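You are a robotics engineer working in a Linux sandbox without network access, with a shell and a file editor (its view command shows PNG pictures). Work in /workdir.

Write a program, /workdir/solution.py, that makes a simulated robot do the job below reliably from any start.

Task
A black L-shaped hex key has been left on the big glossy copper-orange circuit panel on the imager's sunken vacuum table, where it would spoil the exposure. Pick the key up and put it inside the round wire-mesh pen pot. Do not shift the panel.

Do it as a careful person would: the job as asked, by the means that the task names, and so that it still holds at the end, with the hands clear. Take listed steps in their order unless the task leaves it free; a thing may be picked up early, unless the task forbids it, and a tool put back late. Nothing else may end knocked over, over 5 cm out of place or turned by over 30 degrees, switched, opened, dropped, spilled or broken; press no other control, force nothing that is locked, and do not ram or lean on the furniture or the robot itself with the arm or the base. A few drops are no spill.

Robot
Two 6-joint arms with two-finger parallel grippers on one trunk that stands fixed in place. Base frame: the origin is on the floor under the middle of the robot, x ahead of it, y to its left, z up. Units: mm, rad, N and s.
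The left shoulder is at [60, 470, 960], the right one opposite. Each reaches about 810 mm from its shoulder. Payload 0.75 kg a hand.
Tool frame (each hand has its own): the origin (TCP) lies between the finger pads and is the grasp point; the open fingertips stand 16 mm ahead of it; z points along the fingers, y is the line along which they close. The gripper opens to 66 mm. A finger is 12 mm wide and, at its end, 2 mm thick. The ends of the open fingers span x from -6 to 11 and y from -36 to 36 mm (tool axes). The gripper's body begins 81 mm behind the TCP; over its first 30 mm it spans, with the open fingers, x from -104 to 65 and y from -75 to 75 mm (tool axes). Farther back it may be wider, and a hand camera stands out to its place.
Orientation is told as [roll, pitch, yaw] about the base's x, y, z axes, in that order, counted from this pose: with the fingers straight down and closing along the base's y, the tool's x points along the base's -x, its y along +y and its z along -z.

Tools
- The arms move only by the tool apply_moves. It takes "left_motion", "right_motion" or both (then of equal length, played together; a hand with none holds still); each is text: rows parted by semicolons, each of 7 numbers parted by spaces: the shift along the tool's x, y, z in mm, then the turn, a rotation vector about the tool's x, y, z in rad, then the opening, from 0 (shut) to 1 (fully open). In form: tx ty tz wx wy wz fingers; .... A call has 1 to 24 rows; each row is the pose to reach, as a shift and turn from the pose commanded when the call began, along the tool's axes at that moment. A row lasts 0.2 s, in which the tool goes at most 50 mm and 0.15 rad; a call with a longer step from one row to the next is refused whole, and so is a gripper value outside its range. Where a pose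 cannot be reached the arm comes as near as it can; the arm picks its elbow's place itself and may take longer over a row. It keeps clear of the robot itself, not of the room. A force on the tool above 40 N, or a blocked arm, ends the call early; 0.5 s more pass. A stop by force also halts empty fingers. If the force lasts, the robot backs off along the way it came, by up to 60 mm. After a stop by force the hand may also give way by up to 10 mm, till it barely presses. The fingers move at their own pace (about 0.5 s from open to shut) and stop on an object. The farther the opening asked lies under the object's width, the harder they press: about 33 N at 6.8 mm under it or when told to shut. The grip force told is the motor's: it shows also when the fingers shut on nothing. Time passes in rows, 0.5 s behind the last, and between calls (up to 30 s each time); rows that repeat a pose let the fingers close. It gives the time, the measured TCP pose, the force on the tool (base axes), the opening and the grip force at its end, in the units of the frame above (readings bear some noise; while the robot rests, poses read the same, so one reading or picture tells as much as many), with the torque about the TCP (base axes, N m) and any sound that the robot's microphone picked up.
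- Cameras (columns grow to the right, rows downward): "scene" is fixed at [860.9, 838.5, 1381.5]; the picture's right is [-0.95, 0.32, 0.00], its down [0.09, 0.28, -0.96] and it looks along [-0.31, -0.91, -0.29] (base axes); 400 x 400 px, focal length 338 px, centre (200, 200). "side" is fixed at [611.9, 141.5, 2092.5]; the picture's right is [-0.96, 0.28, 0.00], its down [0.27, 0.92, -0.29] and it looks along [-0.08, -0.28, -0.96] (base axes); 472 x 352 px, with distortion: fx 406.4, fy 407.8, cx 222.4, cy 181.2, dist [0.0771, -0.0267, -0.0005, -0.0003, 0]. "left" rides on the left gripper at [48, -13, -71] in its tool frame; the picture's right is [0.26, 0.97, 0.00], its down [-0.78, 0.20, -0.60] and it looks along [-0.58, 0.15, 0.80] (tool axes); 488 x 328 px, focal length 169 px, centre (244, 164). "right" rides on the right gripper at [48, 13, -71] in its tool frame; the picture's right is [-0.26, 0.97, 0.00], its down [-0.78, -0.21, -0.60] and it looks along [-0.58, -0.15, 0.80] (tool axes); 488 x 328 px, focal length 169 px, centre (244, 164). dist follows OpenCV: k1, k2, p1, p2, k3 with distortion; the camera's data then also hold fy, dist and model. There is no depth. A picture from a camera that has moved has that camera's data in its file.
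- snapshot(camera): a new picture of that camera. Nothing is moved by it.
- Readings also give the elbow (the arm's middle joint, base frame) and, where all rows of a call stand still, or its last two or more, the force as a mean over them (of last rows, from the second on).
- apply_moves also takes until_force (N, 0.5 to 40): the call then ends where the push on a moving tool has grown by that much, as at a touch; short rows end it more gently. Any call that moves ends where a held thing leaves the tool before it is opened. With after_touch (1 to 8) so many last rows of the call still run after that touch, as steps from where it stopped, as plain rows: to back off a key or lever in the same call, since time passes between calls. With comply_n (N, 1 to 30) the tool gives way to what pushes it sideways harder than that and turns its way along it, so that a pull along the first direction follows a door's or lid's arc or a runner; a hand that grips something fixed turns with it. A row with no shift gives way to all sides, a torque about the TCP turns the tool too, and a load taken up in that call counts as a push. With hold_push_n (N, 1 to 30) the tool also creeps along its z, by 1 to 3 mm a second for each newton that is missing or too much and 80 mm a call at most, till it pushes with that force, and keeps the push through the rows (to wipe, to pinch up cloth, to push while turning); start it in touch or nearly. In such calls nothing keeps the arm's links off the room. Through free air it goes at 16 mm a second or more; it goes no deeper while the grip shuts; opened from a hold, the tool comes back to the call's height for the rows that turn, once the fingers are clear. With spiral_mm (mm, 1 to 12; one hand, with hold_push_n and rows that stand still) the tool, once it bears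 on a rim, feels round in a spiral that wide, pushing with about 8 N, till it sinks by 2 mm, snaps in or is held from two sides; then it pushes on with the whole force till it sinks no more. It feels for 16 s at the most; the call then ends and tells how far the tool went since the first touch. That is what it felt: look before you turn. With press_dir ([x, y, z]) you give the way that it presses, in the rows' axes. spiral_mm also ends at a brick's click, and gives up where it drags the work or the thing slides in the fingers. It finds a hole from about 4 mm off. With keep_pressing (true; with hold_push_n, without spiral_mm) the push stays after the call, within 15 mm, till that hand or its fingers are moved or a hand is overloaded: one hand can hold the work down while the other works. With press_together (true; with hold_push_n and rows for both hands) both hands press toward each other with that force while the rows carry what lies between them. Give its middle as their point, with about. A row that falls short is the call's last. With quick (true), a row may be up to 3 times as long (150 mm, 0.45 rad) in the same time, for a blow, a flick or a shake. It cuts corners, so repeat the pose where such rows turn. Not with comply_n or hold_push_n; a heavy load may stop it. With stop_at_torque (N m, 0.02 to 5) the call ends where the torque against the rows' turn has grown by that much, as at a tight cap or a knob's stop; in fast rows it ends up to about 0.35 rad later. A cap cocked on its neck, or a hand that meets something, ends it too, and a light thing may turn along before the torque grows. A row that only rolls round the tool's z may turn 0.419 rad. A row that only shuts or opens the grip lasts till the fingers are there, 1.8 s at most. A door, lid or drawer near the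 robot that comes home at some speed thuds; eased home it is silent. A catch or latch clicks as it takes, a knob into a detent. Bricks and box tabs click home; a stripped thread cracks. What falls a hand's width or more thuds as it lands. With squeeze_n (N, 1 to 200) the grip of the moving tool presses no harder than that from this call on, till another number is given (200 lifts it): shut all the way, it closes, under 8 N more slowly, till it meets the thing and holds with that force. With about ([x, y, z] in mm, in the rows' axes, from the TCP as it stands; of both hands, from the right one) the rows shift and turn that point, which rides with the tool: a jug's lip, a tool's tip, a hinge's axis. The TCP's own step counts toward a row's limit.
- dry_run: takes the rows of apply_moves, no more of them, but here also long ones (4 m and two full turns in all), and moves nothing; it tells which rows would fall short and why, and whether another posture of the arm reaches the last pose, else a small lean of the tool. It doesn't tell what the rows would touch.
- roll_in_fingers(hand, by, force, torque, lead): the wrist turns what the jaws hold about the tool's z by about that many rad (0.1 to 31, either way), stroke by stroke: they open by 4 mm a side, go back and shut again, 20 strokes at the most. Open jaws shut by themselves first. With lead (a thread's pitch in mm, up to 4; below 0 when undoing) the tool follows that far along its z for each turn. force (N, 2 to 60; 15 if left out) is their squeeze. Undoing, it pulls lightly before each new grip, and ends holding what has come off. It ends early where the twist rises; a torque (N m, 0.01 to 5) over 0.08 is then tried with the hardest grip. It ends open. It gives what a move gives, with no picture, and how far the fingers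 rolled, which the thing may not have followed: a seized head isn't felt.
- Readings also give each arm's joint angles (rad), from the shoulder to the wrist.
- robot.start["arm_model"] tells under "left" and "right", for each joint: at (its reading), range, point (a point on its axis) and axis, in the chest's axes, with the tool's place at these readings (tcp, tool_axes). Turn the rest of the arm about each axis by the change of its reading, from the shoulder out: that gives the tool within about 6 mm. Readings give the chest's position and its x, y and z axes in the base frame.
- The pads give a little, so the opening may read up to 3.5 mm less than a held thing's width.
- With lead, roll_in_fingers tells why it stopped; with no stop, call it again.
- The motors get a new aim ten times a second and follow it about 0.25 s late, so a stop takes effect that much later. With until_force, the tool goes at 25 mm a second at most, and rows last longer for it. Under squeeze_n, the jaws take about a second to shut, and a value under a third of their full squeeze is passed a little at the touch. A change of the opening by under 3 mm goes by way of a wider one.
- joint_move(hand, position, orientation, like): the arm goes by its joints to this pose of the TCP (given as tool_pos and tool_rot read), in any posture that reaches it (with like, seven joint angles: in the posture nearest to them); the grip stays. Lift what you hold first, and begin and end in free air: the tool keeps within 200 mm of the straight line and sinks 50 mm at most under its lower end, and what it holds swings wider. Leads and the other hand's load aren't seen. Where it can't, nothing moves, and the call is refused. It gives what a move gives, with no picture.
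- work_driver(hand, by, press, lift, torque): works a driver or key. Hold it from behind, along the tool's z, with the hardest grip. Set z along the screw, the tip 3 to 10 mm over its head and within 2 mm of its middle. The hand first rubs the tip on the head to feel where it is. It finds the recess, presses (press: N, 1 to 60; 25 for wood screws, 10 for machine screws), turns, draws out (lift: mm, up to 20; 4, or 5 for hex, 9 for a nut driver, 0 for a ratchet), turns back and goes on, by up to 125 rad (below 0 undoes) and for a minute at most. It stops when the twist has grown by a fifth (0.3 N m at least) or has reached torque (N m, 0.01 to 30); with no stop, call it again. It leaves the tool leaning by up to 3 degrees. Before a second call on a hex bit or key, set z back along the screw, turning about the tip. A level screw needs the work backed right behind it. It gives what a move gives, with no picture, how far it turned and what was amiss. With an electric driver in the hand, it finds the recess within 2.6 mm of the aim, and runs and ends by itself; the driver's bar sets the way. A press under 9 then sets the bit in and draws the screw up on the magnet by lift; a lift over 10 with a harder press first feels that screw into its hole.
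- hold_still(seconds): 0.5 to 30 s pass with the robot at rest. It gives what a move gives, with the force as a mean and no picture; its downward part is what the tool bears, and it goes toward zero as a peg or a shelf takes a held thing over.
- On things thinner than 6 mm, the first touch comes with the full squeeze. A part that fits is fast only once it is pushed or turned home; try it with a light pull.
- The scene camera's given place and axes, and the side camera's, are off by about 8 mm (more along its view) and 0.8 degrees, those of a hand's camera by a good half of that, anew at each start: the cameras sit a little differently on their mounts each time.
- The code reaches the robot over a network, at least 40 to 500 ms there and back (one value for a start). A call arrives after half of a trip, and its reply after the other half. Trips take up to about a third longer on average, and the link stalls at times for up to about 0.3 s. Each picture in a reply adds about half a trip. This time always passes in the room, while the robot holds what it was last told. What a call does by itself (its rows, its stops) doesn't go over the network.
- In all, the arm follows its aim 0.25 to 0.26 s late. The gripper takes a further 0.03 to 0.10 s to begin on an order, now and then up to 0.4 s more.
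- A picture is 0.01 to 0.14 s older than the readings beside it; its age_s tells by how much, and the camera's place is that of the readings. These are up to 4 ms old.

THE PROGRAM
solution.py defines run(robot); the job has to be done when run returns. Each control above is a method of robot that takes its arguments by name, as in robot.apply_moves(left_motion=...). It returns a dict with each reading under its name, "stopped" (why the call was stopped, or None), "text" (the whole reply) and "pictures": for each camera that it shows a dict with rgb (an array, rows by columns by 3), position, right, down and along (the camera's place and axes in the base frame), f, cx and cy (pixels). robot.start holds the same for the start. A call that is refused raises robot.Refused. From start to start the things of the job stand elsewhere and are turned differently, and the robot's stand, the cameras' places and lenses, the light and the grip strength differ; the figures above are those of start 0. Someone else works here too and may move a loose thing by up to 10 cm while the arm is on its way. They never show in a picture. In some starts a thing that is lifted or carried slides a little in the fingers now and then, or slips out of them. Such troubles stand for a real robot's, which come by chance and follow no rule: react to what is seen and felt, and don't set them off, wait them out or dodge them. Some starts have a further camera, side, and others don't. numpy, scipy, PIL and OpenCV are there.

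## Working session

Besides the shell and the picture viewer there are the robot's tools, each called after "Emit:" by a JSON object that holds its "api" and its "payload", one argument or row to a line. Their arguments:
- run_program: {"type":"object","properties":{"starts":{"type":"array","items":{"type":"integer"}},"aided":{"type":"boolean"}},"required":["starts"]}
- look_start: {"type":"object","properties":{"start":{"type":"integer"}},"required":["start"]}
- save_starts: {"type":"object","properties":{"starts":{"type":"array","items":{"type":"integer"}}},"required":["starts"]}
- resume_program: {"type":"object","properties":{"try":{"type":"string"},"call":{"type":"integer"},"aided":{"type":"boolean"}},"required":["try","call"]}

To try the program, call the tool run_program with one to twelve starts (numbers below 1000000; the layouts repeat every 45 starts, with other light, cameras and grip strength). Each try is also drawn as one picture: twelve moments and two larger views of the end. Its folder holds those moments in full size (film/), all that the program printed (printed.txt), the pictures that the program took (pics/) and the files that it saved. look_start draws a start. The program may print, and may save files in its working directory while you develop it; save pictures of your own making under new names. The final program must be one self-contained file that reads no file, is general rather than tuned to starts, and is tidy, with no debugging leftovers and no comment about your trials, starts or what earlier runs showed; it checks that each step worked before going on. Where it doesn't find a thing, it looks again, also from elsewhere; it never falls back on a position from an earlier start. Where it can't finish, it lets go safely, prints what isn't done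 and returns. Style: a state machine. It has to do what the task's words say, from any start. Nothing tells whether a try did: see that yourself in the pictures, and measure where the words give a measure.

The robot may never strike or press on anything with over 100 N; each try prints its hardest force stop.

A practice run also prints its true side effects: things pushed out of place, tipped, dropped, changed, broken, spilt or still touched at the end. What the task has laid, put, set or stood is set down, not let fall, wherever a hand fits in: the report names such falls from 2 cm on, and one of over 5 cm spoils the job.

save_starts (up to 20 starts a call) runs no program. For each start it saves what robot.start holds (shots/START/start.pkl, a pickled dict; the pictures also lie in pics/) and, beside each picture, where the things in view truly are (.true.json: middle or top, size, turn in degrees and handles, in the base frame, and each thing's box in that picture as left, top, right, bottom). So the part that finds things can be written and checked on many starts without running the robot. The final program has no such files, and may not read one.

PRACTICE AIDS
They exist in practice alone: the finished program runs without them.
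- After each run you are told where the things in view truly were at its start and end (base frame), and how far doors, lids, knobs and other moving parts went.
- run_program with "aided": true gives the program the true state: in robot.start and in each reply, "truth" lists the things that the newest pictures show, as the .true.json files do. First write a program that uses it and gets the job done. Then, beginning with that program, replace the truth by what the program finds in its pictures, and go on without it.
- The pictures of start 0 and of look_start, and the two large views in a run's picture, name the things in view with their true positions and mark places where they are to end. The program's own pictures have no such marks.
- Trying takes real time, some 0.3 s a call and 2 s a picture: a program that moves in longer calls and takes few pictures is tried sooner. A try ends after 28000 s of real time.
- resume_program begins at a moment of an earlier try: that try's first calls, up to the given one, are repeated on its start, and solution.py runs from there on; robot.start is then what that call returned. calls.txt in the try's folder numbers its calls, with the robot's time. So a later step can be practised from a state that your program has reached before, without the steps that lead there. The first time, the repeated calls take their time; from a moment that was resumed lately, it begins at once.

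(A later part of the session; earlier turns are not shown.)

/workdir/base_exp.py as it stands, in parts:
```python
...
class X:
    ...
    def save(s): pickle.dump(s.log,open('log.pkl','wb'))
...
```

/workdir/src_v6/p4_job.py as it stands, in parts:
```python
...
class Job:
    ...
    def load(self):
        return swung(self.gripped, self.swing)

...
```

Emit:
{"api": "run_program", "payload": {
  "starts": [30,31,32,33,34,35,36,37,38,39]
}}

```text
start 30: the program ran to its end; ended at 218 s after 148 calls; force stops 0; side effects: none; picture: runs/032_start30/film.png
truly, at the start (base frame, mm): large hex key middle [597.0, -132.0, 878.0], turned -90.0 degrees; pen pot middle [442.0, 122.0, 950.0], turned 163.0 degrees; circuit panel middle [741.0, -262.0, 874.0], turned -90.0 degrees
truly, at the end (base frame, mm): large hex key middle [430.0, 108.0, 952.0], turned 48.0 degrees; pen pot middle [442.0, 122.0, 950.0], turned 163.0 degrees; circuit panel middle [741.0, -262.0, 874.0], turned -90.0 degrees; cordless mouse middle [448.0, -720.0, 920.0], turned -96.0 degrees; hard mouse mat middle [455.0, -747.0, 901.0], turned -89.0 degrees; vacuum switch middle [350.0, -670.0, 801.0], turned to 0.0 degrees (shut 0.0, open 90.0)
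truly, parts that move: vacuum switch turns from 0 (shut) to 90 (open) degrees: 0 at the start, 0 to 0 on the way, 0 at the end; vacuum table slides from 0 (shut) to 760 (open) mm: 0 at the start, 0 to 0 on the way, -0 at the end
The hex key stands in the pen pot.

start 31: the program ran to its end; ended at 222 s after 163 calls; force stops 0; side effects: none; picture: runs/032_start31/film.png
truly, at the start (base frame, mm): large hex key middle [598.0, -130.0, 877.0], turned -90.0 degrees; pen pot middle [427.0, 145.0, 949.0], turned -14.0 degrees; circuit panel middle [742.0, -260.0, 873.0], turned -90.0 degrees
truly, at the end (base frame, mm): large hex key middle [438.0, 144.0, 949.0], turned -160.0 degrees; pen pot middle [427.0, 145.0, 949.0], turned -14.0 degrees; circuit panel middle [742.0, -260.0, 873.0], turned -90.0 degrees; cordless mouse middle [398.0, -770.0, 920.0], turned -96.0 degrees; hard mouse mat middle [406.0, -797.0, 901.0], turned -89.0 degrees; vacuum switch middle [300.0, -720.0, 801.0], turned to 0.0 degrees (shut 0.0, open 90.0)
truly, parts that move: vacuum switch turns from 0 (shut) to 90 (open) degrees: 0 at the start, 0 to 0 on the way, 0 at the end; vacuum table slides from 0 (shut) to 760 (open) mm: 0 at the start, 0 to 0 on the way, 0 at the end
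The hex key stands in the pen pot.

start 32: the program ran to its end; ended at 201 s after 135 calls; force stops 0; side effects: none; picture: runs/032_start32/film.png
truly, at the start (base frame, mm): large hex key middle [596.0, -130.0, 878.0], turned -90.0 degrees; pen pot middle [426.0, 150.0, 949.0], turned 115.0 degrees; circuit panel middle [740.0, -260.0, 874.0], turned -90.0 degrees; cordless mouse middle [448.0, -770.0, 920.0], turned -96.0 degrees; vacuum switch middle [350.0, -720.0, 801.0], turned to 0.0 degrees (shut 0.0, open 90.0); hard mouse mat middle [456.0, -797.0, 901.0], turned -89.0 degrees
truly, at the end (base frame, mm): large hex key middle [416.0, 142.0, 951.0], turned 40.0 degrees; pen pot middle [426.0, 150.0, 949.0], turned 115.0 degrees; circuit panel middle [740.0, -260.0, 874.0], turned -90.0 degrees; cordless mouse middle [448.0, -770.0, 920.0], turned -96.0 degrees; hard mouse mat middle [456.0, -797.0, 901.0], turned -89.0 degrees
truly, parts that move: vacuum switch turns from 0 (shut) to 90 (open) degrees: 0 at the start, 0 to 0 on the way, 0 at the end; vacuum table slides from 0 (shut) to 760 (open) mm: 0 at the start, 0 to 0 on the way, 0 at the end
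The hex key stands in the pen pot.

start 33: the program ran to its end; ended at 208 s after 150 calls; force stops 0; side effects: none; picture: runs/032_start33/film.png
truly, at the start (base frame, mm): large hex key middle [547.0, -145.0, 878.0], turned -90.0 degrees; pen pot middle [437.0, 137.0, 949.0], turned -134.0 degrees; circuit panel middle [691.0, -275.0, 874.0], turned -90.0 degrees; cordless mouse middle [398.0, -720.0, 920.0], turned -96.0 degrees; hard mouse mat middle [406.0, -747.0, 901.0], turned -89.0 degrees; vacuum switch middle [300.0, -670.0, 801.0], turned to 0.0 degrees (shut 0.0, open 90.0)
truly, at the end (base frame, mm): large hex key middle [444.0, 126.0, 949.0], turned 159.0 degrees; pen pot middle [437.0, 137.0, 949.0], turned -134.0 degrees; circuit panel middle [691.0, -275.0, 874.0], turned -90.0 degrees; cordless mouse middle [398.0, -720.0, 920.0], turned -96.0 degrees; hard mouse mat middle [406.0, -747.0, 901.0], turned -89.0 degrees; vacuum switch middle [300.0, -670.0, 801.0], turned to 0.0 degrees (shut 0.0, open 90.0)
truly, parts that move: vacuum switch turns from 0 (shut) to 90 (open) degrees: 0 at the start, 0 to 0 on the way, 0 at the end; vacuum table slides from 0 (shut) to 760 (open) mm: 0 at the start, 0 to 0 on the way, 0 at the end
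The hex key stands in the pen pot.

start 34: the program ran to its end; ended at 218 s after 155 calls; force stops 0; side effects: none; picture: runs/032_start34/film.png
truly, at the start (base frame, mm): large hex key middle [547.0, -180.0, 878.0], turned -90.0 degrees; pen pot middle [547.0, 95.0, 949.0], turned 93.0 degrees; circuit panel middle [691.0, -310.0, 874.0], turned -90.0 degrees
truly, at the end (base frame, mm): large hex key middle [531.0, 82.0, 947.0], turned -12.0 degrees; pen pot middle [541.0, 91.0, 949.0], turned 90.0 degrees; circuit panel middle [691.0, -310.0, 874.0], turned -90.0 degrees; cordless mouse middle [398.0, -770.0, 920.0], turned -96.0 degrees; hard mouse mat middle [406.0, -797.0, 901.0], turned -89.0 degrees
truly, parts that move: vacuum switch turns from 0 (shut) to 90 (open) degrees: 0 at the start, 0 to 0 on the way, 0 at the end; vacuum table slides from 0 (shut) to 760 (open) mm: 0 at the start, 0 to 0 on the way, 0 at the end
The hex key stands in the pen pot.

start 35: the program ran to its end; ended at 187 s after 130 calls; force stops 0; side effects: none; picture: runs/032_start35/film.png
truly, at the start (base frame, mm): large hex key middle [502.0, -130.0, 878.0], turned -90.0 degrees; pen pot middle [413.0, 180.0, 949.0], turned 167.0 degrees; circuit panel middle [646.0, -260.0, 874.0], turned -90.0 degrees; cordless mouse middle [348.0, -770.0, 920.0], turned -96.0 degrees; hard mouse mat middle [356.0, -797.0, 901.0], turned -89.0 degrees; vacuum switch middle [250.0, -720.0, 801.0], turned to 0.0 degrees (shut 0.0, open 90.0)
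truly, at the end (base frame, mm): large hex key middle [429.0, 177.0, 950.0], turned -162.0 degrees; pen pot middle [413.0, 180.0, 949.0], turned 167.0 degrees; circuit panel middle [646.0, -260.0, 874.0], turned -90.0 degrees; cordless mouse middle [348.0, -770.0, 920.0], turned -96.0 degrees; hard mouse mat middle [356.0, -797.0, 901.0], turned -89.0 degrees
truly, parts that move: vacuum switch turns from 0 (shut) to 90 (open) degrees: 0 at the start, 0 to 0 on the way, 0 at the end; vacuum table slides from 0 (shut) to 760 (open) mm: 0 at the start, 0 to 0 on the way, 0 at the end
The hex key stands in the pen pot.

start 36: the program ran to its end; ended at 177 s after 131 calls; force stops 0; side effects: none; picture: runs/032_start36/film.png
truly, at the start (base frame, mm): large hex key middle [574.0, -30.0, 877.0], turned -90.0 degrees; pen pot middle [485.0, 312.0, 949.0], turned 175.0 degrees; circuit panel middle [718.0, -160.0, 873.0], turned -90.0 degrees; cordless mouse middle [348.0, -670.0, 920.0], turned -96.0 degrees; hard mouse mat middle [356.0, -697.0, 901.0], turned -89.0 degrees; vacuum switch middle [250.0, -620.0, 801.0], turned to 0.0 degrees (shut 0.0, open 90.0)
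truly, at the end (base frame, mm): large hex key middle [503.0, 318.0, 951.0], turned -144.0 degrees; pen pot middle [485.0, 312.0, 949.0], turned 175.0 degrees; circuit panel middle [718.0, -160.0, 873.0], turned -90.0 degrees; cordless mouse middle [348.0, -670.0, 920.0], turned -96.0 degrees; hard mouse mat middle [356.0, -697.0, 901.0], turned -89.0 degrees; vacuum switch middle [250.0, -620.0, 801.0], turned to 0.0 degrees (shut 0.0, open 90.0)
truly, parts that move: vacuum switch turns from 0 (shut) to 90 (open) degrees: 0 at the start, 0 to 0 on the way, 0 at the end; vacuum table slides from 0 (shut) to 760 (open) mm: 0 at the start, 0 to 0 on the way, 0 at the end
The hex key stands in the pen pot.

start 37: the program ran to its end; ended at 194 s after 131 calls; force stops 0; side effects: none; picture: runs/032_start37/film.png
truly, at the start (base frame, mm): large hex key middle [604.0, -130.0, 878.0], turned -90.0 degrees; pen pot middle [411.0, 208.0, 949.0], turned -83.0 degrees; circuit panel middle [747.0, -260.0, 874.0], turned -90.0 degrees; cordless mouse middle [448.0, -770.0, 920.0], turned -96.0 degrees; vacuum switch middle [350.0, -720.0, 801.0], turned to 0.0 degrees (shut 0.0, open 90.0); hard mouse mat middle [456.0, -797.0, 901.0], turned -89.0 degrees
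truly, at the end (base frame, mm): large hex key middle [396.0, 197.0, 951.0], turned 56.0 degrees; pen pot middle [411.0, 208.0, 949.0], turned -83.0 degrees; circuit panel middle [747.0, -260.0, 874.0], turned -90.0 degrees; cordless mouse middle [448.0, -770.0, 920.0], turned -96.0 degrees
truly, parts that move: vacuum switch turns from 0 (shut) to 90 (open) degrees: 0 at the start, 0 to 0 on the way, 0 at the end; vacuum table slides from 0 (shut) to 760 (open) mm: 0 at the start, 0 to 0 on the way, -0 at the end
The hex key stands in the pen pot.

start 38: the program ran to its end; ended at 258 s after 137 calls; force stops 0; side effects: none; picture: runs/032_start38/film.png
truly, at the start (base frame, mm): large hex key middle [497.0, -178.0, 878.0], turned -90.0 degrees; pen pot middle [384.0, 222.0, 949.0], turned 83.0 degrees; circuit panel middle [641.0, -308.0, 874.0], turned -90.0 degrees; cordless mouse middle [348.0, -770.0, 920.0], turned -96.0 degrees; hard mouse mat middle [356.0, -797.0, 901.0], turned -89.0 degrees; vacuum switch middle [250.0, -720.0, 801.0], turned to 0.0 degrees (shut 0.0, open 90.0)
truly, at the end (base frame, mm): large hex key middle [391.0, 215.0, 949.0], turned 158.0 degrees; pen pot middle [384.0, 222.0, 949.0], turned 83.0 degrees; circuit panel middle [641.0, -308.0, 874.0], turned -90.0 degrees; cordless mouse middle [348.0, -770.0, 920.0], turned -96.0 degrees; hard mouse mat middle [356.0, -797.0, 901.0], turned -89.0 degrees
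truly, parts that move: vacuum switch turns from 0 (shut) to 90 (open) degrees: 0 at the start, 0 to 0 on the way, 0 at the end; vacuum table slides from 0 (shut) to 760 (open) mm: 0 at the start, 0 to 0 on the way, 0 at the end
The hex key stands in the pen pot.

start 39: the program ran to its end; ended at 201 s after 131 calls; force stops 0; side effects: none; picture: runs/032_start39/film.png
truly, at the start (base frame, mm): large hex key middle [553.0, 20.0, 878.0], turned -90.0 degrees; pen pot middle [485.0, 329.0, 949.0], turned -55.0 degrees; circuit panel middle [697.0, -110.0, 874.0], turned -90.0 degrees; cordless mouse middle [398.0, -620.0, 920.0], turned -96.0 degrees; hard mouse mat middle [406.0, -647.0, 901.0], turned -89.0 degrees; vacuum switch middle [300.0, -570.0, 801.0], turned to 0.0 degrees (shut 0.0, open 90.0); imager start button middle [303.0, -670.0, 800.0], slid to -0.0 (shut 0.0, open 4.0)
truly, at the end (base frame, mm): large hex key middle [501.0, 335.0, 950.0], turned -140.0 degrees; pen pot middle [485.0, 329.0, 949.0], turned -55.0 degrees; circuit panel middle [697.0, -110.0, 874.0], turned -90.0 degrees; cordless mouse middle [398.0, -620.0, 920.0], turned -96.0 degrees; hard mouse mat middle [406.0, -647.0, 901.0], turned -89.0 degrees; vacuum switch middle [300.0, -570.0, 801.0], turned to 0.0 degrees (shut 0.0, open 90.0); imager start button middle [303.0, -670.0, 800.0], slid to -0.0 (shut 0.0, open 4.0)
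truly, parts that move: vacuum switch turns from 0 (shut) to 90 (open) degrees: 0 at the start, 0 to 0 on the way, 0 at the end; imager start button slides from 0 (shut) to 4 (open) mm: -0 at the start, -0 to -0 on the way, -0 at the end; vacuum table slides from 0 (shut) to 760 (open) mm: 0 at the start, 0 to 0 on the way, -0 at the end
The hex key stands in the pen pot.
```

```bash
cd /workdir && ls runs/032_start30 runs/032_start30/film && python3 -c "
from PIL import Image
print(Image.open('runs/032_start30/film.png').size)
import glob
for f in sorted(glob.glob('runs/032_start30/film/*')): print(f, Image.open(f).size)" ; for s in 30 31 32 33 34 35 36 37 38 39; do echo -n "$s: "; grep -ciE "left the tool|stopped|thud" runs/032_start$s/calls.txt; done; head -5 runs/032_start31/calls.txt | cut -c1-250
```

```text
runs/032_start30:
calls.txt
film
film.png
pics
printed.txt
solution.py

runs/032_start30/film:
00_0s.png
01_15s.png
02_29s.png
03_62s.png
04_78s.png
05_90s.png
06_107s.png
07_120s.png
08_142s.png
09_170s.png
10_192s.png
11_218s.png
(1280, 1000)
runs/032_start30/film/00_0s.png (640, 400)
runs/032_start30/film/01_15s.png (640, 400)
runs/032_start30/film/02_29s.png (640, 400)
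runs/032_start30/film/03_62s.png (640, 400)
runs/032_start30/film/04_78s.png (640, 400)
runs/032_start30/film/05_90s.png (640, 400)
runs/032_start30/film/06_107s.png (640, 400)
runs/032_start30/film/07_120s.png (640, 400)
runs/032_start30/film/08_142s.png (640, 400)
runs/032_start30/film/09_170s.png (640, 400)
runs/032_start30/film/10_192s.png (640, 400)
runs/032_start30/film/11_218s.png (640, 400)
30: 0
31: 0
32: 0
33: 0
34: 0
35: 0
36: 0
37: 0
38: 0
39: 0
1 2.6 s apply_moves
2 5.0 s apply_moves
3 5.1 s snapshot
4 6.7 s apply_moves
5 6.8 s snapshot
```

View /workdir/runs/032_start34/film.png

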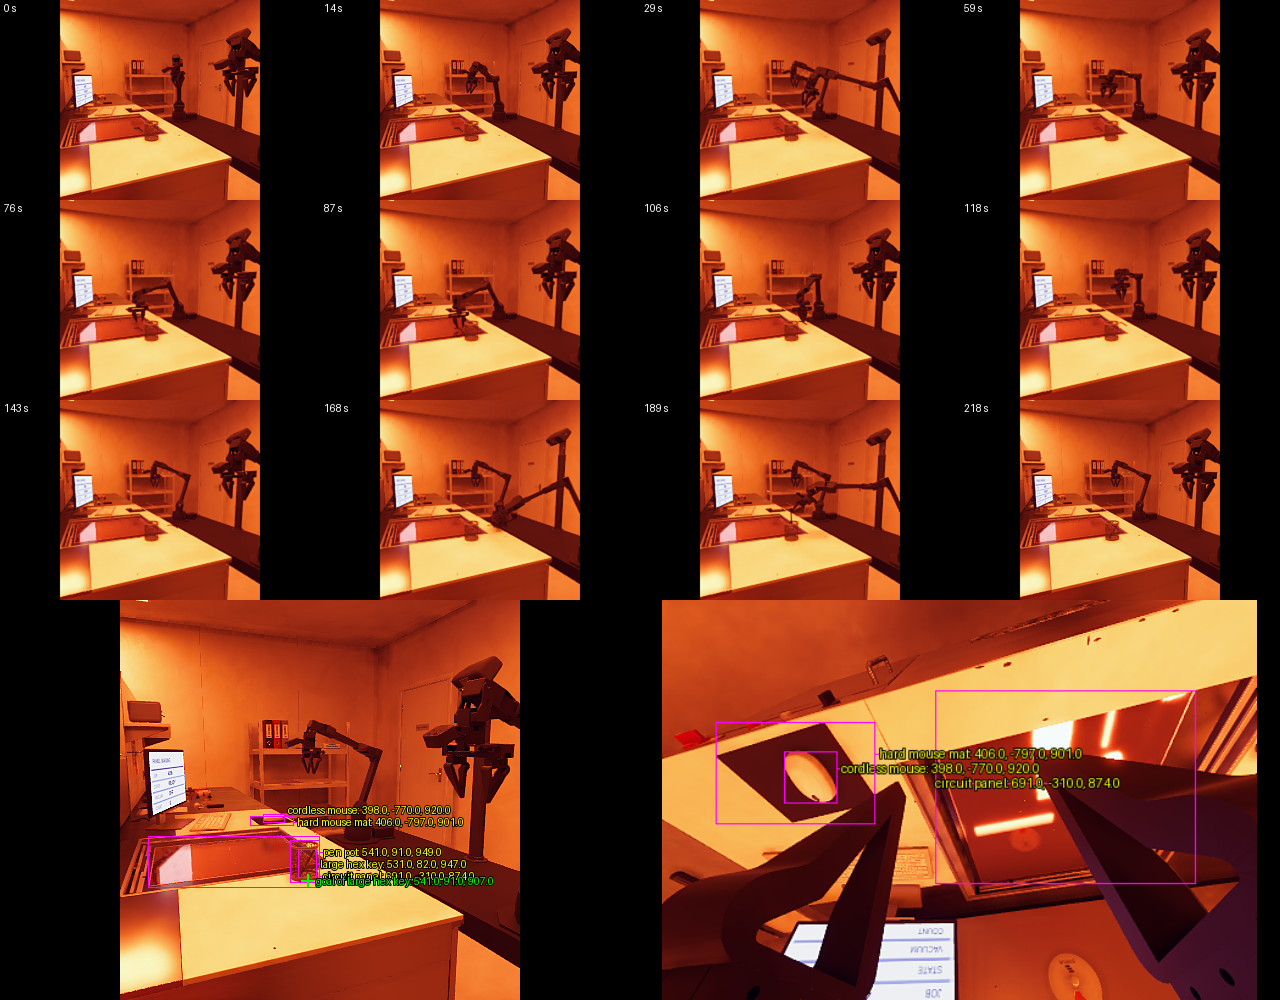

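```bash
cd /workdir && ls runs/032_start30/pics | tail -8; cat > mont.py <<'E'
import sys,glob,re
from PIL import Image, ImageDraw
runs=sorted(glob.glob('runs/'+sys.argv[1]))
ims=[]
for r in runs:
    f=sorted(p for p in glob.glob(r+'/pics/*.png') if re.search('left|right',p))[-1]
    im=Image.open(f).convert('RGB'); w,h=im.size
    im=im.crop((w//2-130,h//2-130,w//2+130,h//2+130)).resize((330,330),Image.LANCZOS)
    ImageDraw.Draw(im).text((4,4),r.split('/')[-1]+' '+f.split('/')[-1],fill=(0,255,255)); ims.append(im)
c=4; rws=-(-len(ims)//c)
M=Image.new('RGB',(330*c,330*rws))
for i,im in enumerate(ims): M.paste(im,(330*(i%c),330*(i//c)))
M.save('v/m.png')
E
python3 mont.py '032*'; for s in 30 31 32 33 34 35 36 37 38 39; do echo "$s: $(ls runs/032_start$s/pics/*.png | wc -l)"; done | tr '\n' ' '
```

```text
147_left.json
147_left.png
149_left.json
149_left.png
156_left.json
156_left.png
171_left.json
171_left.png
30: 33 31: 34 32: 30 33: 34 34: 34 35: 29 36: 30 37: 29 38: 33 39: 29 
```

View /workdir/v/m.png

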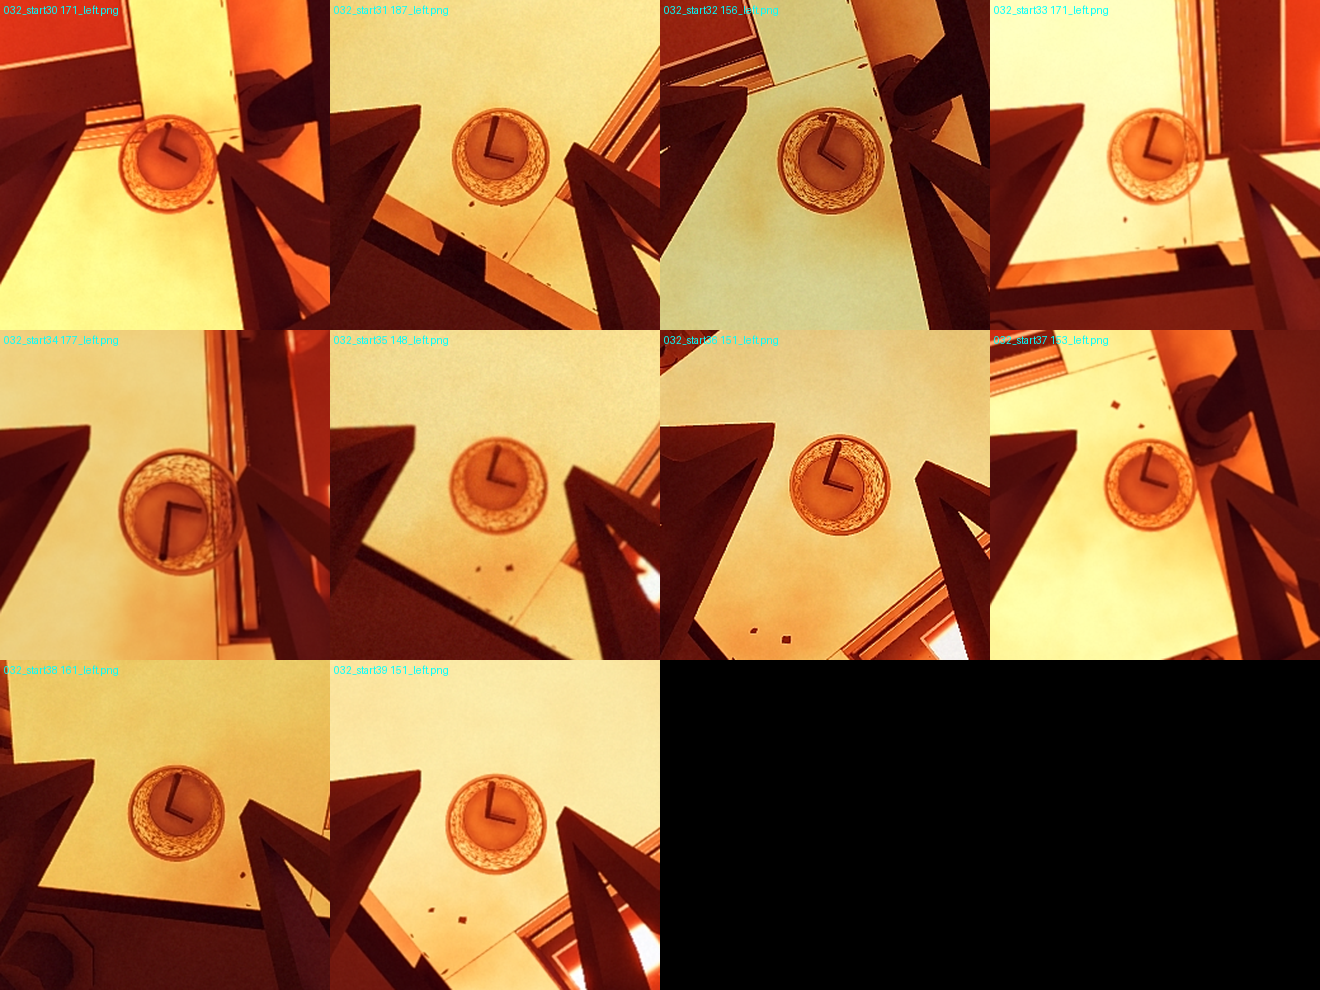

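Emit:
{"api": "run_program", "payload": {
  "starts": [40,41,42,43,44,73519,248806,391277,502943,666120,810458,957731]
}}

```text
start 40: the program ran to its end; ended at 264 s after 191 calls; force stops 0; side effects: none; picture: runs/033_start40/film.png
truly, at the start (base frame, mm): large hex key middle [607.0, -130.0, 877.0], turned -90.0 degrees; pen pot middle [329.0, 212.0, 949.0], turned 89.0 degrees; circuit panel middle [751.0, -260.0, 873.0], turned -90.0 degrees; cordless mouse middle [398.0, -770.0, 920.0], turned -96.0 degrees; hard mouse mat middle [406.0, -797.0, 901.0], turned -89.0 degrees; vacuum switch middle [300.0, -720.0, 801.0], turned to 0.0 degrees (shut 0.0, open 90.0)
truly, at the end (base frame, mm): large hex key middle [315.0, 209.0, 952.0], turned 81.0 degrees; pen pot middle [329.0, 212.0, 949.0], turned 89.0 degrees; circuit panel middle [751.0, -260.0, 873.0], turned -90.0 degrees; cordless mouse middle [398.0, -770.0, 920.0], turned -96.0 degrees; hard mouse mat middle [406.0, -797.0, 901.0], turned -89.0 degrees
truly, parts that move: vacuum switch turns from 0 (shut) to 90 (open) degrees: 0 at the start, 0 to 0 on the way, 0 at the end; vacuum table slides from 0 (shut) to 760 (open) mm: 0 at the start, 0 to 0 on the way, 0 at the end
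The hex key stands in the pen pot.

start 41: the program ran to its end; ended at 215 s after 136 calls; force stops 0; side effects: none; picture: runs/033_start41/film.png
truly, at the start (base frame, mm): large hex key middle [604.0, -130.0, 878.0], turned -90.0 degrees; pen pot middle [440.0, 264.0, 949.0], turned -95.0 degrees; circuit panel middle [747.0, -260.0, 874.0], turned -90.0 degrees; cordless mouse middle [448.0, -770.0, 920.0], turned -96.0 degrees; vacuum switch middle [350.0, -720.0, 801.0], turned to 0.0 degrees (shut 0.0, open 90.0); hard mouse mat middle [456.0, -797.0, 901.0], turned -89.0 degrees
truly, at the end (base frame, mm): large hex key middle [426.0, 266.0, 949.0], turned 51.0 degrees; pen pot middle [439.0, 271.0, 949.0], turned -94.0 degrees; circuit panel middle [747.0, -260.0, 874.0], turned -90.0 degrees; cordless mouse middle [448.0, -770.0, 920.0], turned -96.0 degrees; hard mouse mat middle [456.0, -797.0, 901.0], turned -89.0 degrees
truly, parts that move: vacuum switch turns from 0 (shut) to 90 (open) degrees: 0 at the start, 0 to 0 on the way, 0 at the end; vacuum table slides from 0 (shut) to 760 (open) mm: 0 at the start, 0 to 0 on the way, -0 at the end
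The hex key stands in the pen pot.

start 42: the program ran to its end; ended at 206 s after 128 calls; force stops 0; side effects: none; picture: runs/033_start42/film.png
truly, at the start (base frame, mm): large hex key middle [647.0, -195.0, 878.0], turned -90.0 degrees; pen pot middle [596.0, 249.0, 949.0], turned -146.0 degrees; circuit panel middle [791.0, -325.0, 874.0], turned -90.0 degrees
truly, at the end (base frame, mm): large hex key middle [616.0, 239.0, 952.0], turned 174.0 degrees; pen pot middle [594.0, 246.0, 949.0], turned -145.0 degrees; circuit panel middle [791.0, -325.0, 874.0], turned -90.0 degrees; cordless mouse middle [498.0, -770.0, 920.0], turned -96.0 degrees; emergency stop middle [-28.0, 613.0, 937.0], slid to 0.0 (shut 0.0, open 8.0)
truly, parts that move: emergency stop slides from 0 (shut) to 8 (open) mm: 0 at the start, 0 to 0 on the way, 0 at the end; vacuum table slides from 0 (shut) to 760 (open) mm: 0 at the start, 0 to 0 on the way, 0 at the end
The hex key stands in the pen pot.

start 43: the program ran to its end; ended at 194 s after 142 calls; force stops 0; side effects: none; picture: runs/033_start43/film.png
truly, at the start (base frame, mm): large hex key middle [497.0, -186.0, 878.0], turned -90.0 degrees; pen pot middle [434.0, 84.0, 949.0], turned 10.0 degrees; circuit panel middle [641.0, -316.0, 874.0], turned -90.0 degrees
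truly, at the end (base frame, mm): large hex key middle [450.0, 67.0, 952.0], turned 153.0 degrees; pen pot middle [434.0, 84.0, 949.0], turned 10.0 degrees; circuit panel middle [641.0, -316.0, 874.0], turned -90.0 degrees; cordless mouse middle [348.0, -770.0, 920.0], turned -96.0 degrees; hard mouse mat middle [356.0, -797.0, 901.0], turned -89.0 degrees
truly, parts that move: vacuum table slides from 0 (shut) to 760 (open) mm: 0 at the start, 0 to 0 on the way, -0 at the end
The hex key stands in the pen pot.

start 44: the program ran to its end; ended at 178 s after 140 calls; force stops 0; side effects: none; picture: runs/033_start44/film.png
truly, at the start (base frame, mm): large hex key middle [604.0, -130.0, 878.0], turned -90.0 degrees; pen pot middle [579.0, 174.0, 949.0], turned -59.0 degrees; circuit panel middle [747.0, -260.0, 874.0], turned -90.0 degrees
truly, at the end (base frame, mm): large hex key middle [596.0, 164.0, 951.0], turned 167.0 degrees; pen pot middle [579.0, 174.0, 949.0], turned -59.0 degrees; circuit panel middle [747.0, -260.0, 874.0], turned -90.0 degrees; cordless mouse middle [448.0, -770.0, 920.0], turned -96.0 degrees; hard mouse mat middle [456.0, -797.0, 901.0], turned -89.0 degrees; vacuum switch middle [350.0, -720.0, 801.0], turned to 0.0 degrees (shut 0.0, open 90.0)
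truly, parts that move: vacuum switch turns from 0 (shut) to 90 (open) degrees: 0 at the start, 0 to 0 on the way, 0 at the end; vacuum table slides from 0 (shut) to 760 (open) mm: 0 at the start, 0 to 0 on the way, 0 at the end
The hex key stands in the pen pot.

start 73519: the program ran to its end; ended at 181 s after 133 calls; force stops 0; side effects: none; picture: runs/033_start73519/film.png
truly, at the start (base frame, mm): large hex key middle [547.0, -180.0, 878.0], turned -90.0 degrees; pen pot middle [547.0, 95.0, 949.0], turned 93.0 degrees; circuit panel middle [691.0, -310.0, 874.0], turned -90.0 degrees
truly, at the end (base frame, mm): large hex key middle [534.0, 85.0, 947.0], turned -18.0 degrees; pen pot middle [545.0, 93.0, 949.0], turned 93.0 degrees; circuit panel middle [691.0, -310.0, 874.0], turned -90.0 degrees; cordless mouse middle [398.0, -770.0, 920.0], turned -96.0 degrees; hard mouse mat middle [405.0, -797.0, 901.0], turned -89.0 degrees; vacuum switch middle [300.0, -720.0, 801.0], turned to 0.0 degrees (shut 0.0, open 90.0)
truly, parts that move: vacuum switch turns from 0 (shut) to 90 (open) degrees: 0 at the start, 0 to 0 on the way, 0 at the end; vacuum table slides from 0 (shut) to 760 (open) mm: 0 at the start, 0 to 0 on the way, 0 at the end
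The hex key stands in the pen pot.

start 248806: the program ran to its end; ended at 270 s after 153 calls; force stops 0; side effects: none; picture: runs/033_start248806/film.png
truly, at the start (base frame, mm): large hex key middle [582.0, -130.0, 877.0], turned -90.0 degrees; pen pot middle [440.0, 212.0, 949.0], turned -36.0 degrees; circuit panel middle [726.0, -260.0, 873.0], turned -90.0 degrees; cordless mouse middle [348.0, -770.0, 920.0], turned -96.0 degrees; hard mouse mat middle [356.0, -797.0, 901.0], turned -89.0 degrees; vacuum switch middle [250.0, -720.0, 801.0], turned to 0.0 degrees (shut 0.0, open 90.0)
truly, at the end (base frame, mm): large hex key middle [456.0, 213.0, 951.0], turned -160.0 degrees; pen pot middle [440.0, 212.0, 949.0], turned -36.0 degrees; circuit panel middle [726.0, -260.0, 873.0], turned -90.0 degrees; cordless mouse middle [348.0, -770.0, 920.0], turned -96.0 degrees; hard mouse mat middle [356.0, -797.0, 901.0], turned -89.0 degrees
truly, parts that move: vacuum switch turns from 0 (shut) to 90 (open) degrees: 0 at the start, 0 to 0 on the way, 0 at the end; vacuum table slides from 0 (shut) to 760 (open) mm: 0 at the start, 0 to 0 on the way, 0 at the end
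The hex key stands in the pen pot.

start 391277: the program ran to its end; ended at 264 s after 157 calls; force stops 0; side effects: none; picture: runs/033_start391277/film.png
truly, at the start (base frame, mm): large hex key middle [645.0, -130.0, 877.0], turned -90.0 degrees; pen pot middle [444.0, 126.0, 949.0], turned 155.0 degrees; circuit panel middle [789.0, -260.0, 873.0], turned -90.0 degrees; cordless mouse middle [448.0, -770.0, 920.0], turned -96.0 degrees; hard mouse mat middle [455.0, -797.0, 901.0], turned -89.0 degrees; vacuum switch middle [350.0, -720.0, 801.0], turned to 0.0 degrees (shut 0.0, open 90.0); imager start button middle [353.0, -820.0, 800.0], slid to -0.0 (shut 0.0, open 4.0)
truly, at the end (base frame, mm): large hex key middle [430.0, 117.0, 951.0], turned 45.0 degrees; pen pot middle [444.0, 126.0, 949.0], turned 155.0 degrees; circuit panel middle [789.0, -260.0, 873.0], turned -90.0 degrees; cordless mouse middle [448.0, -770.0, 920.0], turned -96.0 degrees
truly, parts that move: vacuum switch turns from 0 (shut) to 90 (open) degrees: 0 at the start, 0 to 0 on the way, 0 at the end; imager start button slides from 0 (shut) to 4 (open) mm: -0 at the start, -0 to -0 on the way, -0 at the end; vacuum table slides from 0 (shut) to 760 (open) mm: 0 at the start, 0 to 0 on the way, 0 at the end
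The hex key stands in the pen pot.

start 502943: the program ran to its end; ended at 180 s after 134 calls; force stops 0; side effects: none; picture: runs/033_start502943/film.png
truly, at the start (base frame, mm): large hex key middle [685.0, -130.0, 877.0], turned -90.0 degrees; pen pot middle [506.0, 82.0, 950.0], turned 144.0 degrees; circuit panel middle [829.0, -260.0, 873.0], turned -90.0 degrees; cordless mouse middle [448.0, -770.0, 920.0], turned -96.0 degrees; vacuum switch middle [350.0, -720.0, 801.0], turned to 0.0 degrees (shut 0.0, open 90.0); panel cleaner switch middle [-81.0, 630.0, 1008.0], turned to 0.0 degrees (shut 0.0, open 60.0); hard mouse mat middle [456.0, -797.0, 901.0], turned -89.0 degrees
truly, at the end (base frame, mm): large hex key middle [507.0, 68.0, 952.0], turned 99.0 degrees; pen pot middle [505.0, 82.0, 950.0], turned 144.0 degrees; circuit panel middle [829.0, -260.0, 873.0], turned -90.0 degrees; cordless mouse middle [448.0, -770.0, 920.0], turned -96.0 degrees
truly, parts that move: vacuum switch turns from 0 (shut) to 90 (open) degrees: 0 at the start, 0 to 0 on the way, 0 at the end; panel cleaner switch turns from 0 (shut) to 60 (open) degrees: 0 at the start, 0 to 0 on the way, 0 at the end; vacuum table slides from 0 (shut) to 760 (open) mm: 0 at the start, 0 to 0 on the way, -0 at the end
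The hex key stands in the pen pot.

start 666120: the program ran to its end; ended at 265 s after 191 calls; force stops 0; side effects: none; picture: runs/033_start666120/film.png
truly, at the start (base frame, mm): large hex key middle [597.0, -132.0, 878.0], turned -90.0 degrees; pen pot middle [442.0, 122.0, 950.0], turned 163.0 degrees; circuit panel middle [741.0, -262.0, 874.0], turned -90.0 degrees; cordless mouse middle [448.0, -720.0, 920.0], turned -96.0 degrees; hard mouse mat middle [456.0, -747.0, 901.0], turned -89.0 degrees; vacuum switch middle [350.0, -670.0, 801.0], turned to 0.0 degrees (shut 0.0, open 90.0)
truly, at the end (base frame, mm): large hex key middle [430.0, 118.0, 950.0], turned 44.0 degrees; pen pot middle [442.0, 122.0, 950.0], turned 163.0 degrees; circuit panel middle [741.0, -262.0, 874.0], turned -90.0 degrees; cordless mouse middle [448.0, -720.0, 920.0], turned -96.0 degrees; hard mouse mat middle [456.0, -747.0, 901.0], turned -89.0 degrees; vacuum switch middle [350.0, -670.0, 801.0], turned to 0.0 degrees (shut 0.0, open 90.0)
truly, parts that move: vacuum switch turns from 0 (shut) to 90 (open) degrees: 0 at the start, 0 to 0 on the way, 0 at the end; vacuum table slides from 0 (shut) to 760 (open) mm: 0 at the start, 0 to 0 on the way, 0 at the end
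The hex key stands in the pen pot.

start 810458: the program ran to its end; ended at 278 s after 208 calls; force stops 0; side effects: none; picture: runs/033_start810458/film.png
truly, at the start (base frame, mm): large hex key middle [610.0, -80.0, 877.0], turned -90.0 degrees; pen pot middle [548.0, 138.0, 949.0], turned -92.0 degrees; circuit panel middle [754.0, -210.0, 873.0], turned -90.0 degrees
truly, at the end (base frame, mm): large hex key middle [550.0, 118.0, 952.0], turned 110.0 degrees; pen pot middle [546.0, 138.0, 949.0], turned -93.0 degrees; circuit panel middle [754.0, -210.0, 873.0], turned -90.0 degrees; cordless mouse middle [398.0, -720.0, 920.0], turned -96.0 degrees; hard mouse mat middle [405.0, -747.0, 901.0], turned -89.0 degrees; vacuum switch middle [300.0, -670.0, 801.0], turned to 0.0 degrees (shut 0.0, open 90.0)
truly, parts that move: vacuum switch turns from 0 (shut) to 90 (open) degrees: 0 at the start, 0 to 0 on the way, 0 at the end; vacuum table slides from 0 (shut) to 760 (open) mm: 0 at the start, 0 to 0 on the way, -0 at the end
The hex key stands in the pen pot.

start 957731: the program ran to its end; ended at 169 s after 130 calls; force stops 0; side effects: none; picture: runs/033_start957731/film.png
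truly, at the start (base frame, mm): large hex key middle [604.0, -130.0, 878.0], turned -90.0 degrees; pen pot middle [440.0, 264.0, 949.0], turned -95.0 degrees; circuit panel middle [747.0, -260.0, 874.0], turned -90.0 degrees; cordless mouse middle [448.0, -770.0, 920.0], turned -96.0 degrees; vacuum switch middle [350.0, -720.0, 801.0], turned to 0.0 degrees (shut 0.0, open 90.0); hard mouse mat middle [456.0, -797.0, 901.0], turned -89.0 degrees
truly, at the end (base frame, mm): large hex key middle [430.0, 254.0, 951.0], turned 48.0 degrees; pen pot middle [440.0, 265.0, 949.0], turned -95.0 degrees; circuit panel middle [747.0, -260.0, 874.0], turned -90.0 degrees; cordless mouse middle [448.0, -770.0, 920.0], turned -96.0 degrees; hard mouse mat middle [456.0, -797.0, 901.0], turned -89.0 degrees
truly, parts that move: vacuum switch turns from 0 (shut) to 90 (open) degrees: 0 at the start, 0 to 0 on the way, 0 at the end; vacuum table slides from 0 (shut) to 760 (open) mm: 0 at the start, 0 to 0 on the way, 0 at the end
The hex key stands in the pen pot.
```

```bash
cd /workdir && python3 mont.py '033*'; cat > seq.py <<'E'
import sys,glob,re,json
import numpy as np
for r in sorted(glob.glob('runs/'+sys.argv[1])):
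    out=[]
    for f in sorted(glob.glob(r+'/pics/*.png')):
        n=f.split('/')[-1][:-4]
        if n.startswith('000'): continue
        cam=n.split('_')[1]
        if cam in('left','right'):
            j=json.load(open(f[:-4]+'.json')); p=j.get('position')
            out.append('%s%s%d'%(n[:3],cam[0].upper(),p[2]))
        else: out.append(cam[:2])
    print(r[5:],' '.join(out[4:]))
E
python3 seq.py '03[23]*' | cut -c1-420; cat runs/033_start40/calls.txt | awk '{print $4}' | sort | uniq -c; head -c 600 runs/033_start40/pics/$(ls runs/033_start40/pics | grep json | tail -1)
```

```text
032_start30 sc si 019L1141 sc si 028R1100 034R1022 038R973 044R1093 049R1088 055R983 058R938 060R939 077R904 092R991 112R1006 118L1141 122L1007 126L962 128L962 138L933 147L1229 149L1235 156L1103 171L1168
032_start31 sc si 019L1147 sc si 028R1100 034R1022 038R978 040R976 056R929 069R1012 090R1042 096L1145 101L1018 105L963 107L958 118L933 131R1111 137L1026 141L970 143L969 159L931 167L1199 170L1212 174L1103 187L1183
032_start32 sc si 017L1141 sc si 026R1102 031R1100 037R1009 040R968 042R961 056R926 071R1012 091R1041 097L1142 102L1021 105L971 107L966 124L933 133L1204 135L1215 139L1110 156L1167
032_start33 sc si 017L1136 022L1149 sc si 031R1105 037R1039 039R986 045R1095 050R1100 057R1030 060R986 062R984 076R941 089R1019 108R1056 114L1144 118L1013 122L974 124L974 138L942 146L1207 148L1215 154L1105 171L1186
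032_start34 sc si 019L1143 024L1136 sc si 033R1106 038R1106 044R1036 046R988 049R985 062R940 074R1026 096R1061 103L1139 107L1009 111L969 118R1112 124L1017 128L968 130L968 142L939 151L1215 153L1224 160L1088 177L1138
032_start35 sc si 017L1153 sc si 026R1109 032R1032 036R981 038R980 052R941 066R1025 083R1058 089L1148 094L1020 097L970 099L967 115L933 124L1206 126L1210 133L1104 148L1176
032_start36 sc si 017L1144 sc si 026R1089 030R1076 037R988 040R946 042R945 054R914 070R987 087R1007 094L1144 099L1021 102L972 104L971 119L933 126L1201 128L1211 134L1110 151L1173
032_start37 sc si 017L1139 sc si 026R1099 032R1019 035R969 037R968 052R926 067R1007 086R1030 093L1142 097L1028 101L968 103L969 119L931 128L1216 130L1203 138L1101 153L1178
032_start38 sc si 018L1148 sc si 027R1111 033R1036 036R985 040R985 055R944 070R1020 088R1059 094L1144 099L1020 102L964 105L954 117L932 126L1203 128L1212 130L1203 133L1212 135L1203 137L1212 144L1102 161L1181
032_start39 sc si 017L1142 sc si 024L1092 031R984 035R938 038R934 053R904 069R981 085R993 092L1145 097L1019 099L974 101L970 116L934 124L1210 126L1213 134L1108 151L1168
033_start248806 sc si 018L1146 sc si 027R1106 032R1091 039R1032 043R972 049R1097 054R1090 061R1015 063R959 067R957 081R917 096R1008 114R1024 120L1149 125L1017 129L972 131L971 145L935 153L1204 156L1215 161L1114 180L1175
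033_start391277 sc si 019L1149 sc si 028R1091 033R1086 040R998 044R948 050R1090 055R1083 062R1011 064R957 067R944 082R918 097R1006 116R1026 122L1146 126L1016 129L974 131L973 146L933 156L1219 158L1232 166L1109 183L1166
033_start40 sc si 017L1138 022L1147 sc si 031R1097 036R1110 042R997 045R959 051R1092 056R1089 062R1037 066R982 068R979 079R942 094R1021 113R1056 119L1143 124L1021 127L970 129L968 146L933 157R1111 163L1023 167L970 169L970 184L932 192L1201 194L1208 202L1124 219L1184
033_start41 sc si 018L1149 sc si 027R1101 033R1003 036R960 038R951 051R923 068R1008 087R1032 093L1151 098L1018 101L972 104L969 118L938 127L1202 130L1204 135L1114 161L1177
033_start42 sc si 020L1136 sc si 029R1097 034R1005 038R954 040R947 052R921 067R1005 088R1031 094L1143 099L1013 102L967 104L967 116L939 125L1224 128L1233 134L1100 150L1161
033_start43 sc si 019L1139 sc si 028R1113 033R1030 035R984 040R1101 045R1105 050R1044 054R985 057R985 073R940 085R1010 104R1059 110L1149 114L1015 118L965 120L960 131L939 140L1236 143L1243 148L1099 163L1152
033_start44 sc si 019L1151 sc si 028R1103 034R1023 038R977 040R975 056R929 069R1011 090R1040 097L1151 102L1019 105L969 107L969 123L935 132L1218 135L1228 142L1109 161L1163
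033_start502943 sc si 017L1143 021L1141 sc si 028R1089 033R1089 038R982 042R931 044R928 058R898 074R991 092R999 098L1144 101L1004 105L960 107L952 118L930 129L1229 131L1239 139L1117 156L1173
033_start666120 sc si 017L1137 sc si 026R1098 031R1096 037R1018 039R971 042R964 056R930 071R1011 088R1040 095L1144 099L1018 103L963 110R1111 115R1058 117R1012 120R1010 133R968 139R1019 156R1058 162L1141 167L1007 170L964 172L960 184L934 192L1193 194L1209 202L1105 218L1164
033_start73519 sc si 019L1147 024L1120 sc si 033R1112 039R1052 041R987 044R983 060R940 073R1026 094R1062 101L1145 106L1006 109L969 111L962 122L940 132L1212 134L1225 140L1091 153L1143
033_start810458 sc si 019L1140 024L1121 sc si 033R1087 038R1081 043R982 046R946 050R939 066R908 087R1088 092R1081 097R989 100R952 102R949 117R912 132R991 150R1006 156L1141 161L1027 165L1023 168L970 174R1107 180L1024 184L970 186L970 200L936 209L1216 211L1225 218L1124 238L1178
033_start957731 sc si 016L1155 sc si 023R1102 029R1023 033R972 036R968 051R926 064R1009 083R1035 088L1155 092L1016 095L974 098L970 112L939 123L1228 125L1220 133L1116 151L1179
    155 apply_moves
     36 snapshot
{"position": [334.9, 221.1, 1184.6], "right": [-0.8681, 0.4952, -0.0332], "down": [0.4958, 0.8683, -0.012], "along": [0.0229, -0.027, -0.9994], "f": 169.2, "cx": 244.0, "cy": 164.0, "age_s": 0.08}
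```

View /workdir/v/m.png

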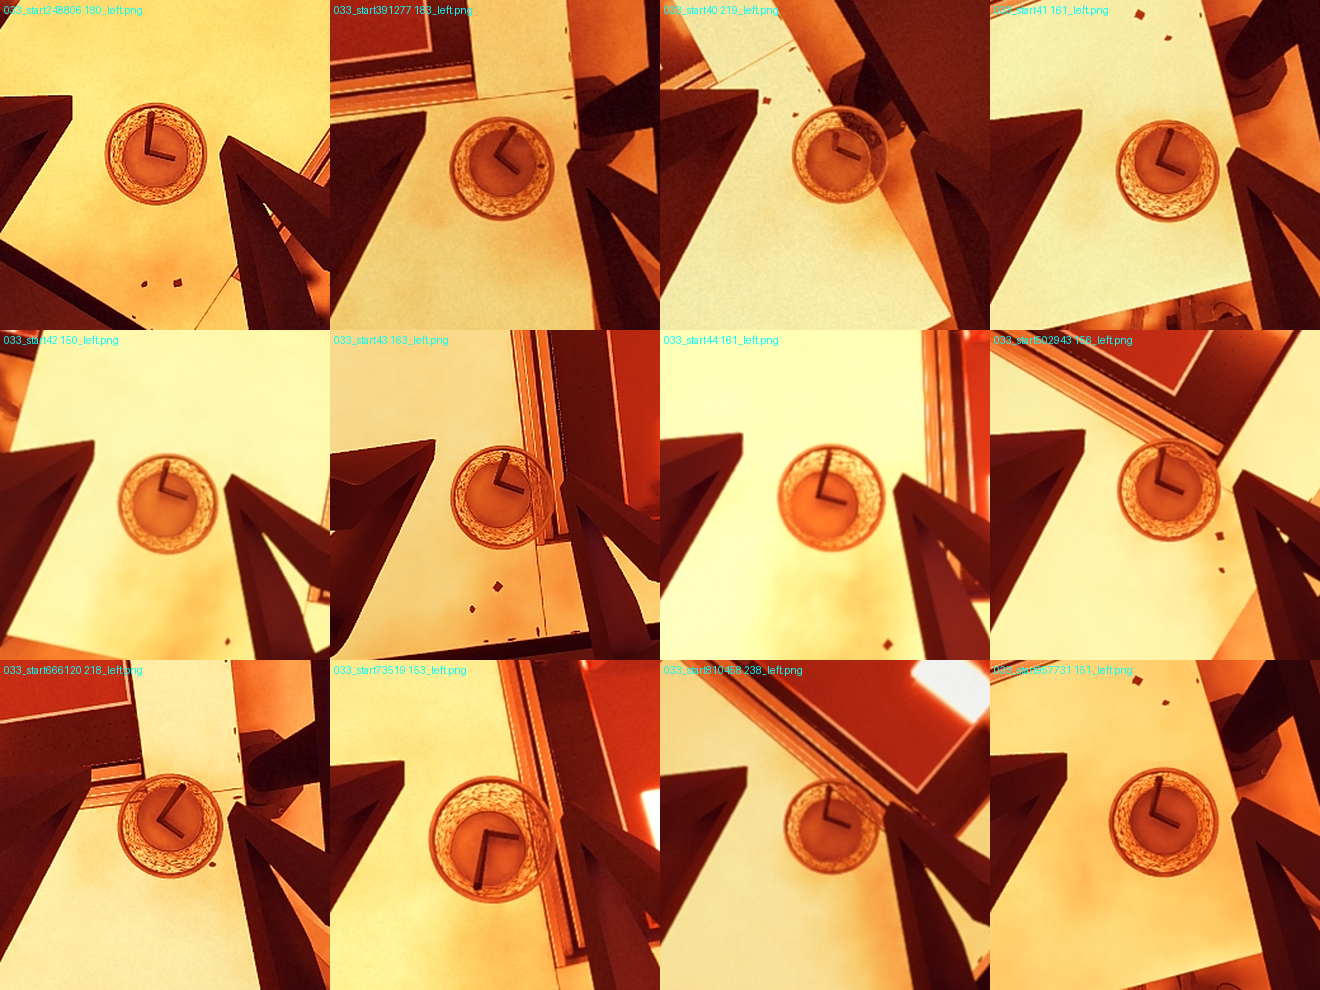

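```bash
cd /workdir && cat > mont2.py <<'E'
import sys,glob
from PIL import Image, ImageDraw
rows=[a.split(':') for a in sys.argv[1:]]
W,H=366,246
M=Image.new('RGB',(W*4,H*len(rows)))
for i,(run,ns) in enumerate(rows):
    for j,n in enumerate(ns.split(',')):
        f=glob.glob('runs/%s/pics/%03d_*.png'%(run,int(n)))[0]
        im=Image.open(f).convert('RGB').resize((W,H),Image.LANCZOS)
        ImageDraw.Draw(im).text((4,4),run+' '+f.split('/')[-1],fill=(0,255,255)); M.paste(im,(W*j,H*i))
M.save('v/m.png')
E
python3 mont2.py 032_start31:107,118,131,137 033_start40:129,146,157,163 033_start810458:50,66,87,92 033_start666120:88,99,103,110 032_start38:126,128,133,137
for x in 032_start31:100:125 033_start40:125:140 033_start810458:48:80; do IFS=: read r a b <<< "$x"; echo $r; sed -n "${a},${b}p" runs/$r/calls.txt | awk '{printf "%s:%s%s ", $1,$2,substr($4,1,1)}'; echo; done
```

```text
032_start31
100:134.7s 101:136.2a 102:138.2a 103:139.5a 104:141.7a 105:143.0a 106:144.6a 107:146.2a 108:151.3a 109:154.1a 110:155.1a 111:155.1s 112:157.2a 113:160.0a 114:164.9a 115:166.7a 116:166.8s 117:168.7a 118:169.4a 119:169.5s 120:170.5a 121:170.5s 122:171.7a 123:172.4a 124:173.8a 125:174.6a 
033_start40
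125:171.6a 126:173.6a 127:175.1a 128:176.5a 129:177.9a 130:179.3a 131:184.4a 132:187.2a 133:188.2a 134:188.4s 135:190.7a 136:193.5a 137:198.8a 138:200.7a 139:200.8s 140:202.7a 
033_start810458
48:76.6a 49:77.6a 50:78.4a 51:79.2a 52:80.0a 53:80.8a 54:82.2a 55:82.3s 56:83.2a 57:84.0a 58:84.8a 59:85.6a 60:86.4a 61:87.9a 62:89.7a 63:90.7a 64:92.1a 65:94.3a 66:95.7a 67:97.2a 68:98.5a 69:99.9a 70:102.3a 71:103.3a 72:103.4s 73:105.6a 74:107.3a 75:108.5a 76:108.6s 77:112.0a 78:115.2a 79:117.2a 80:117.3s 
```

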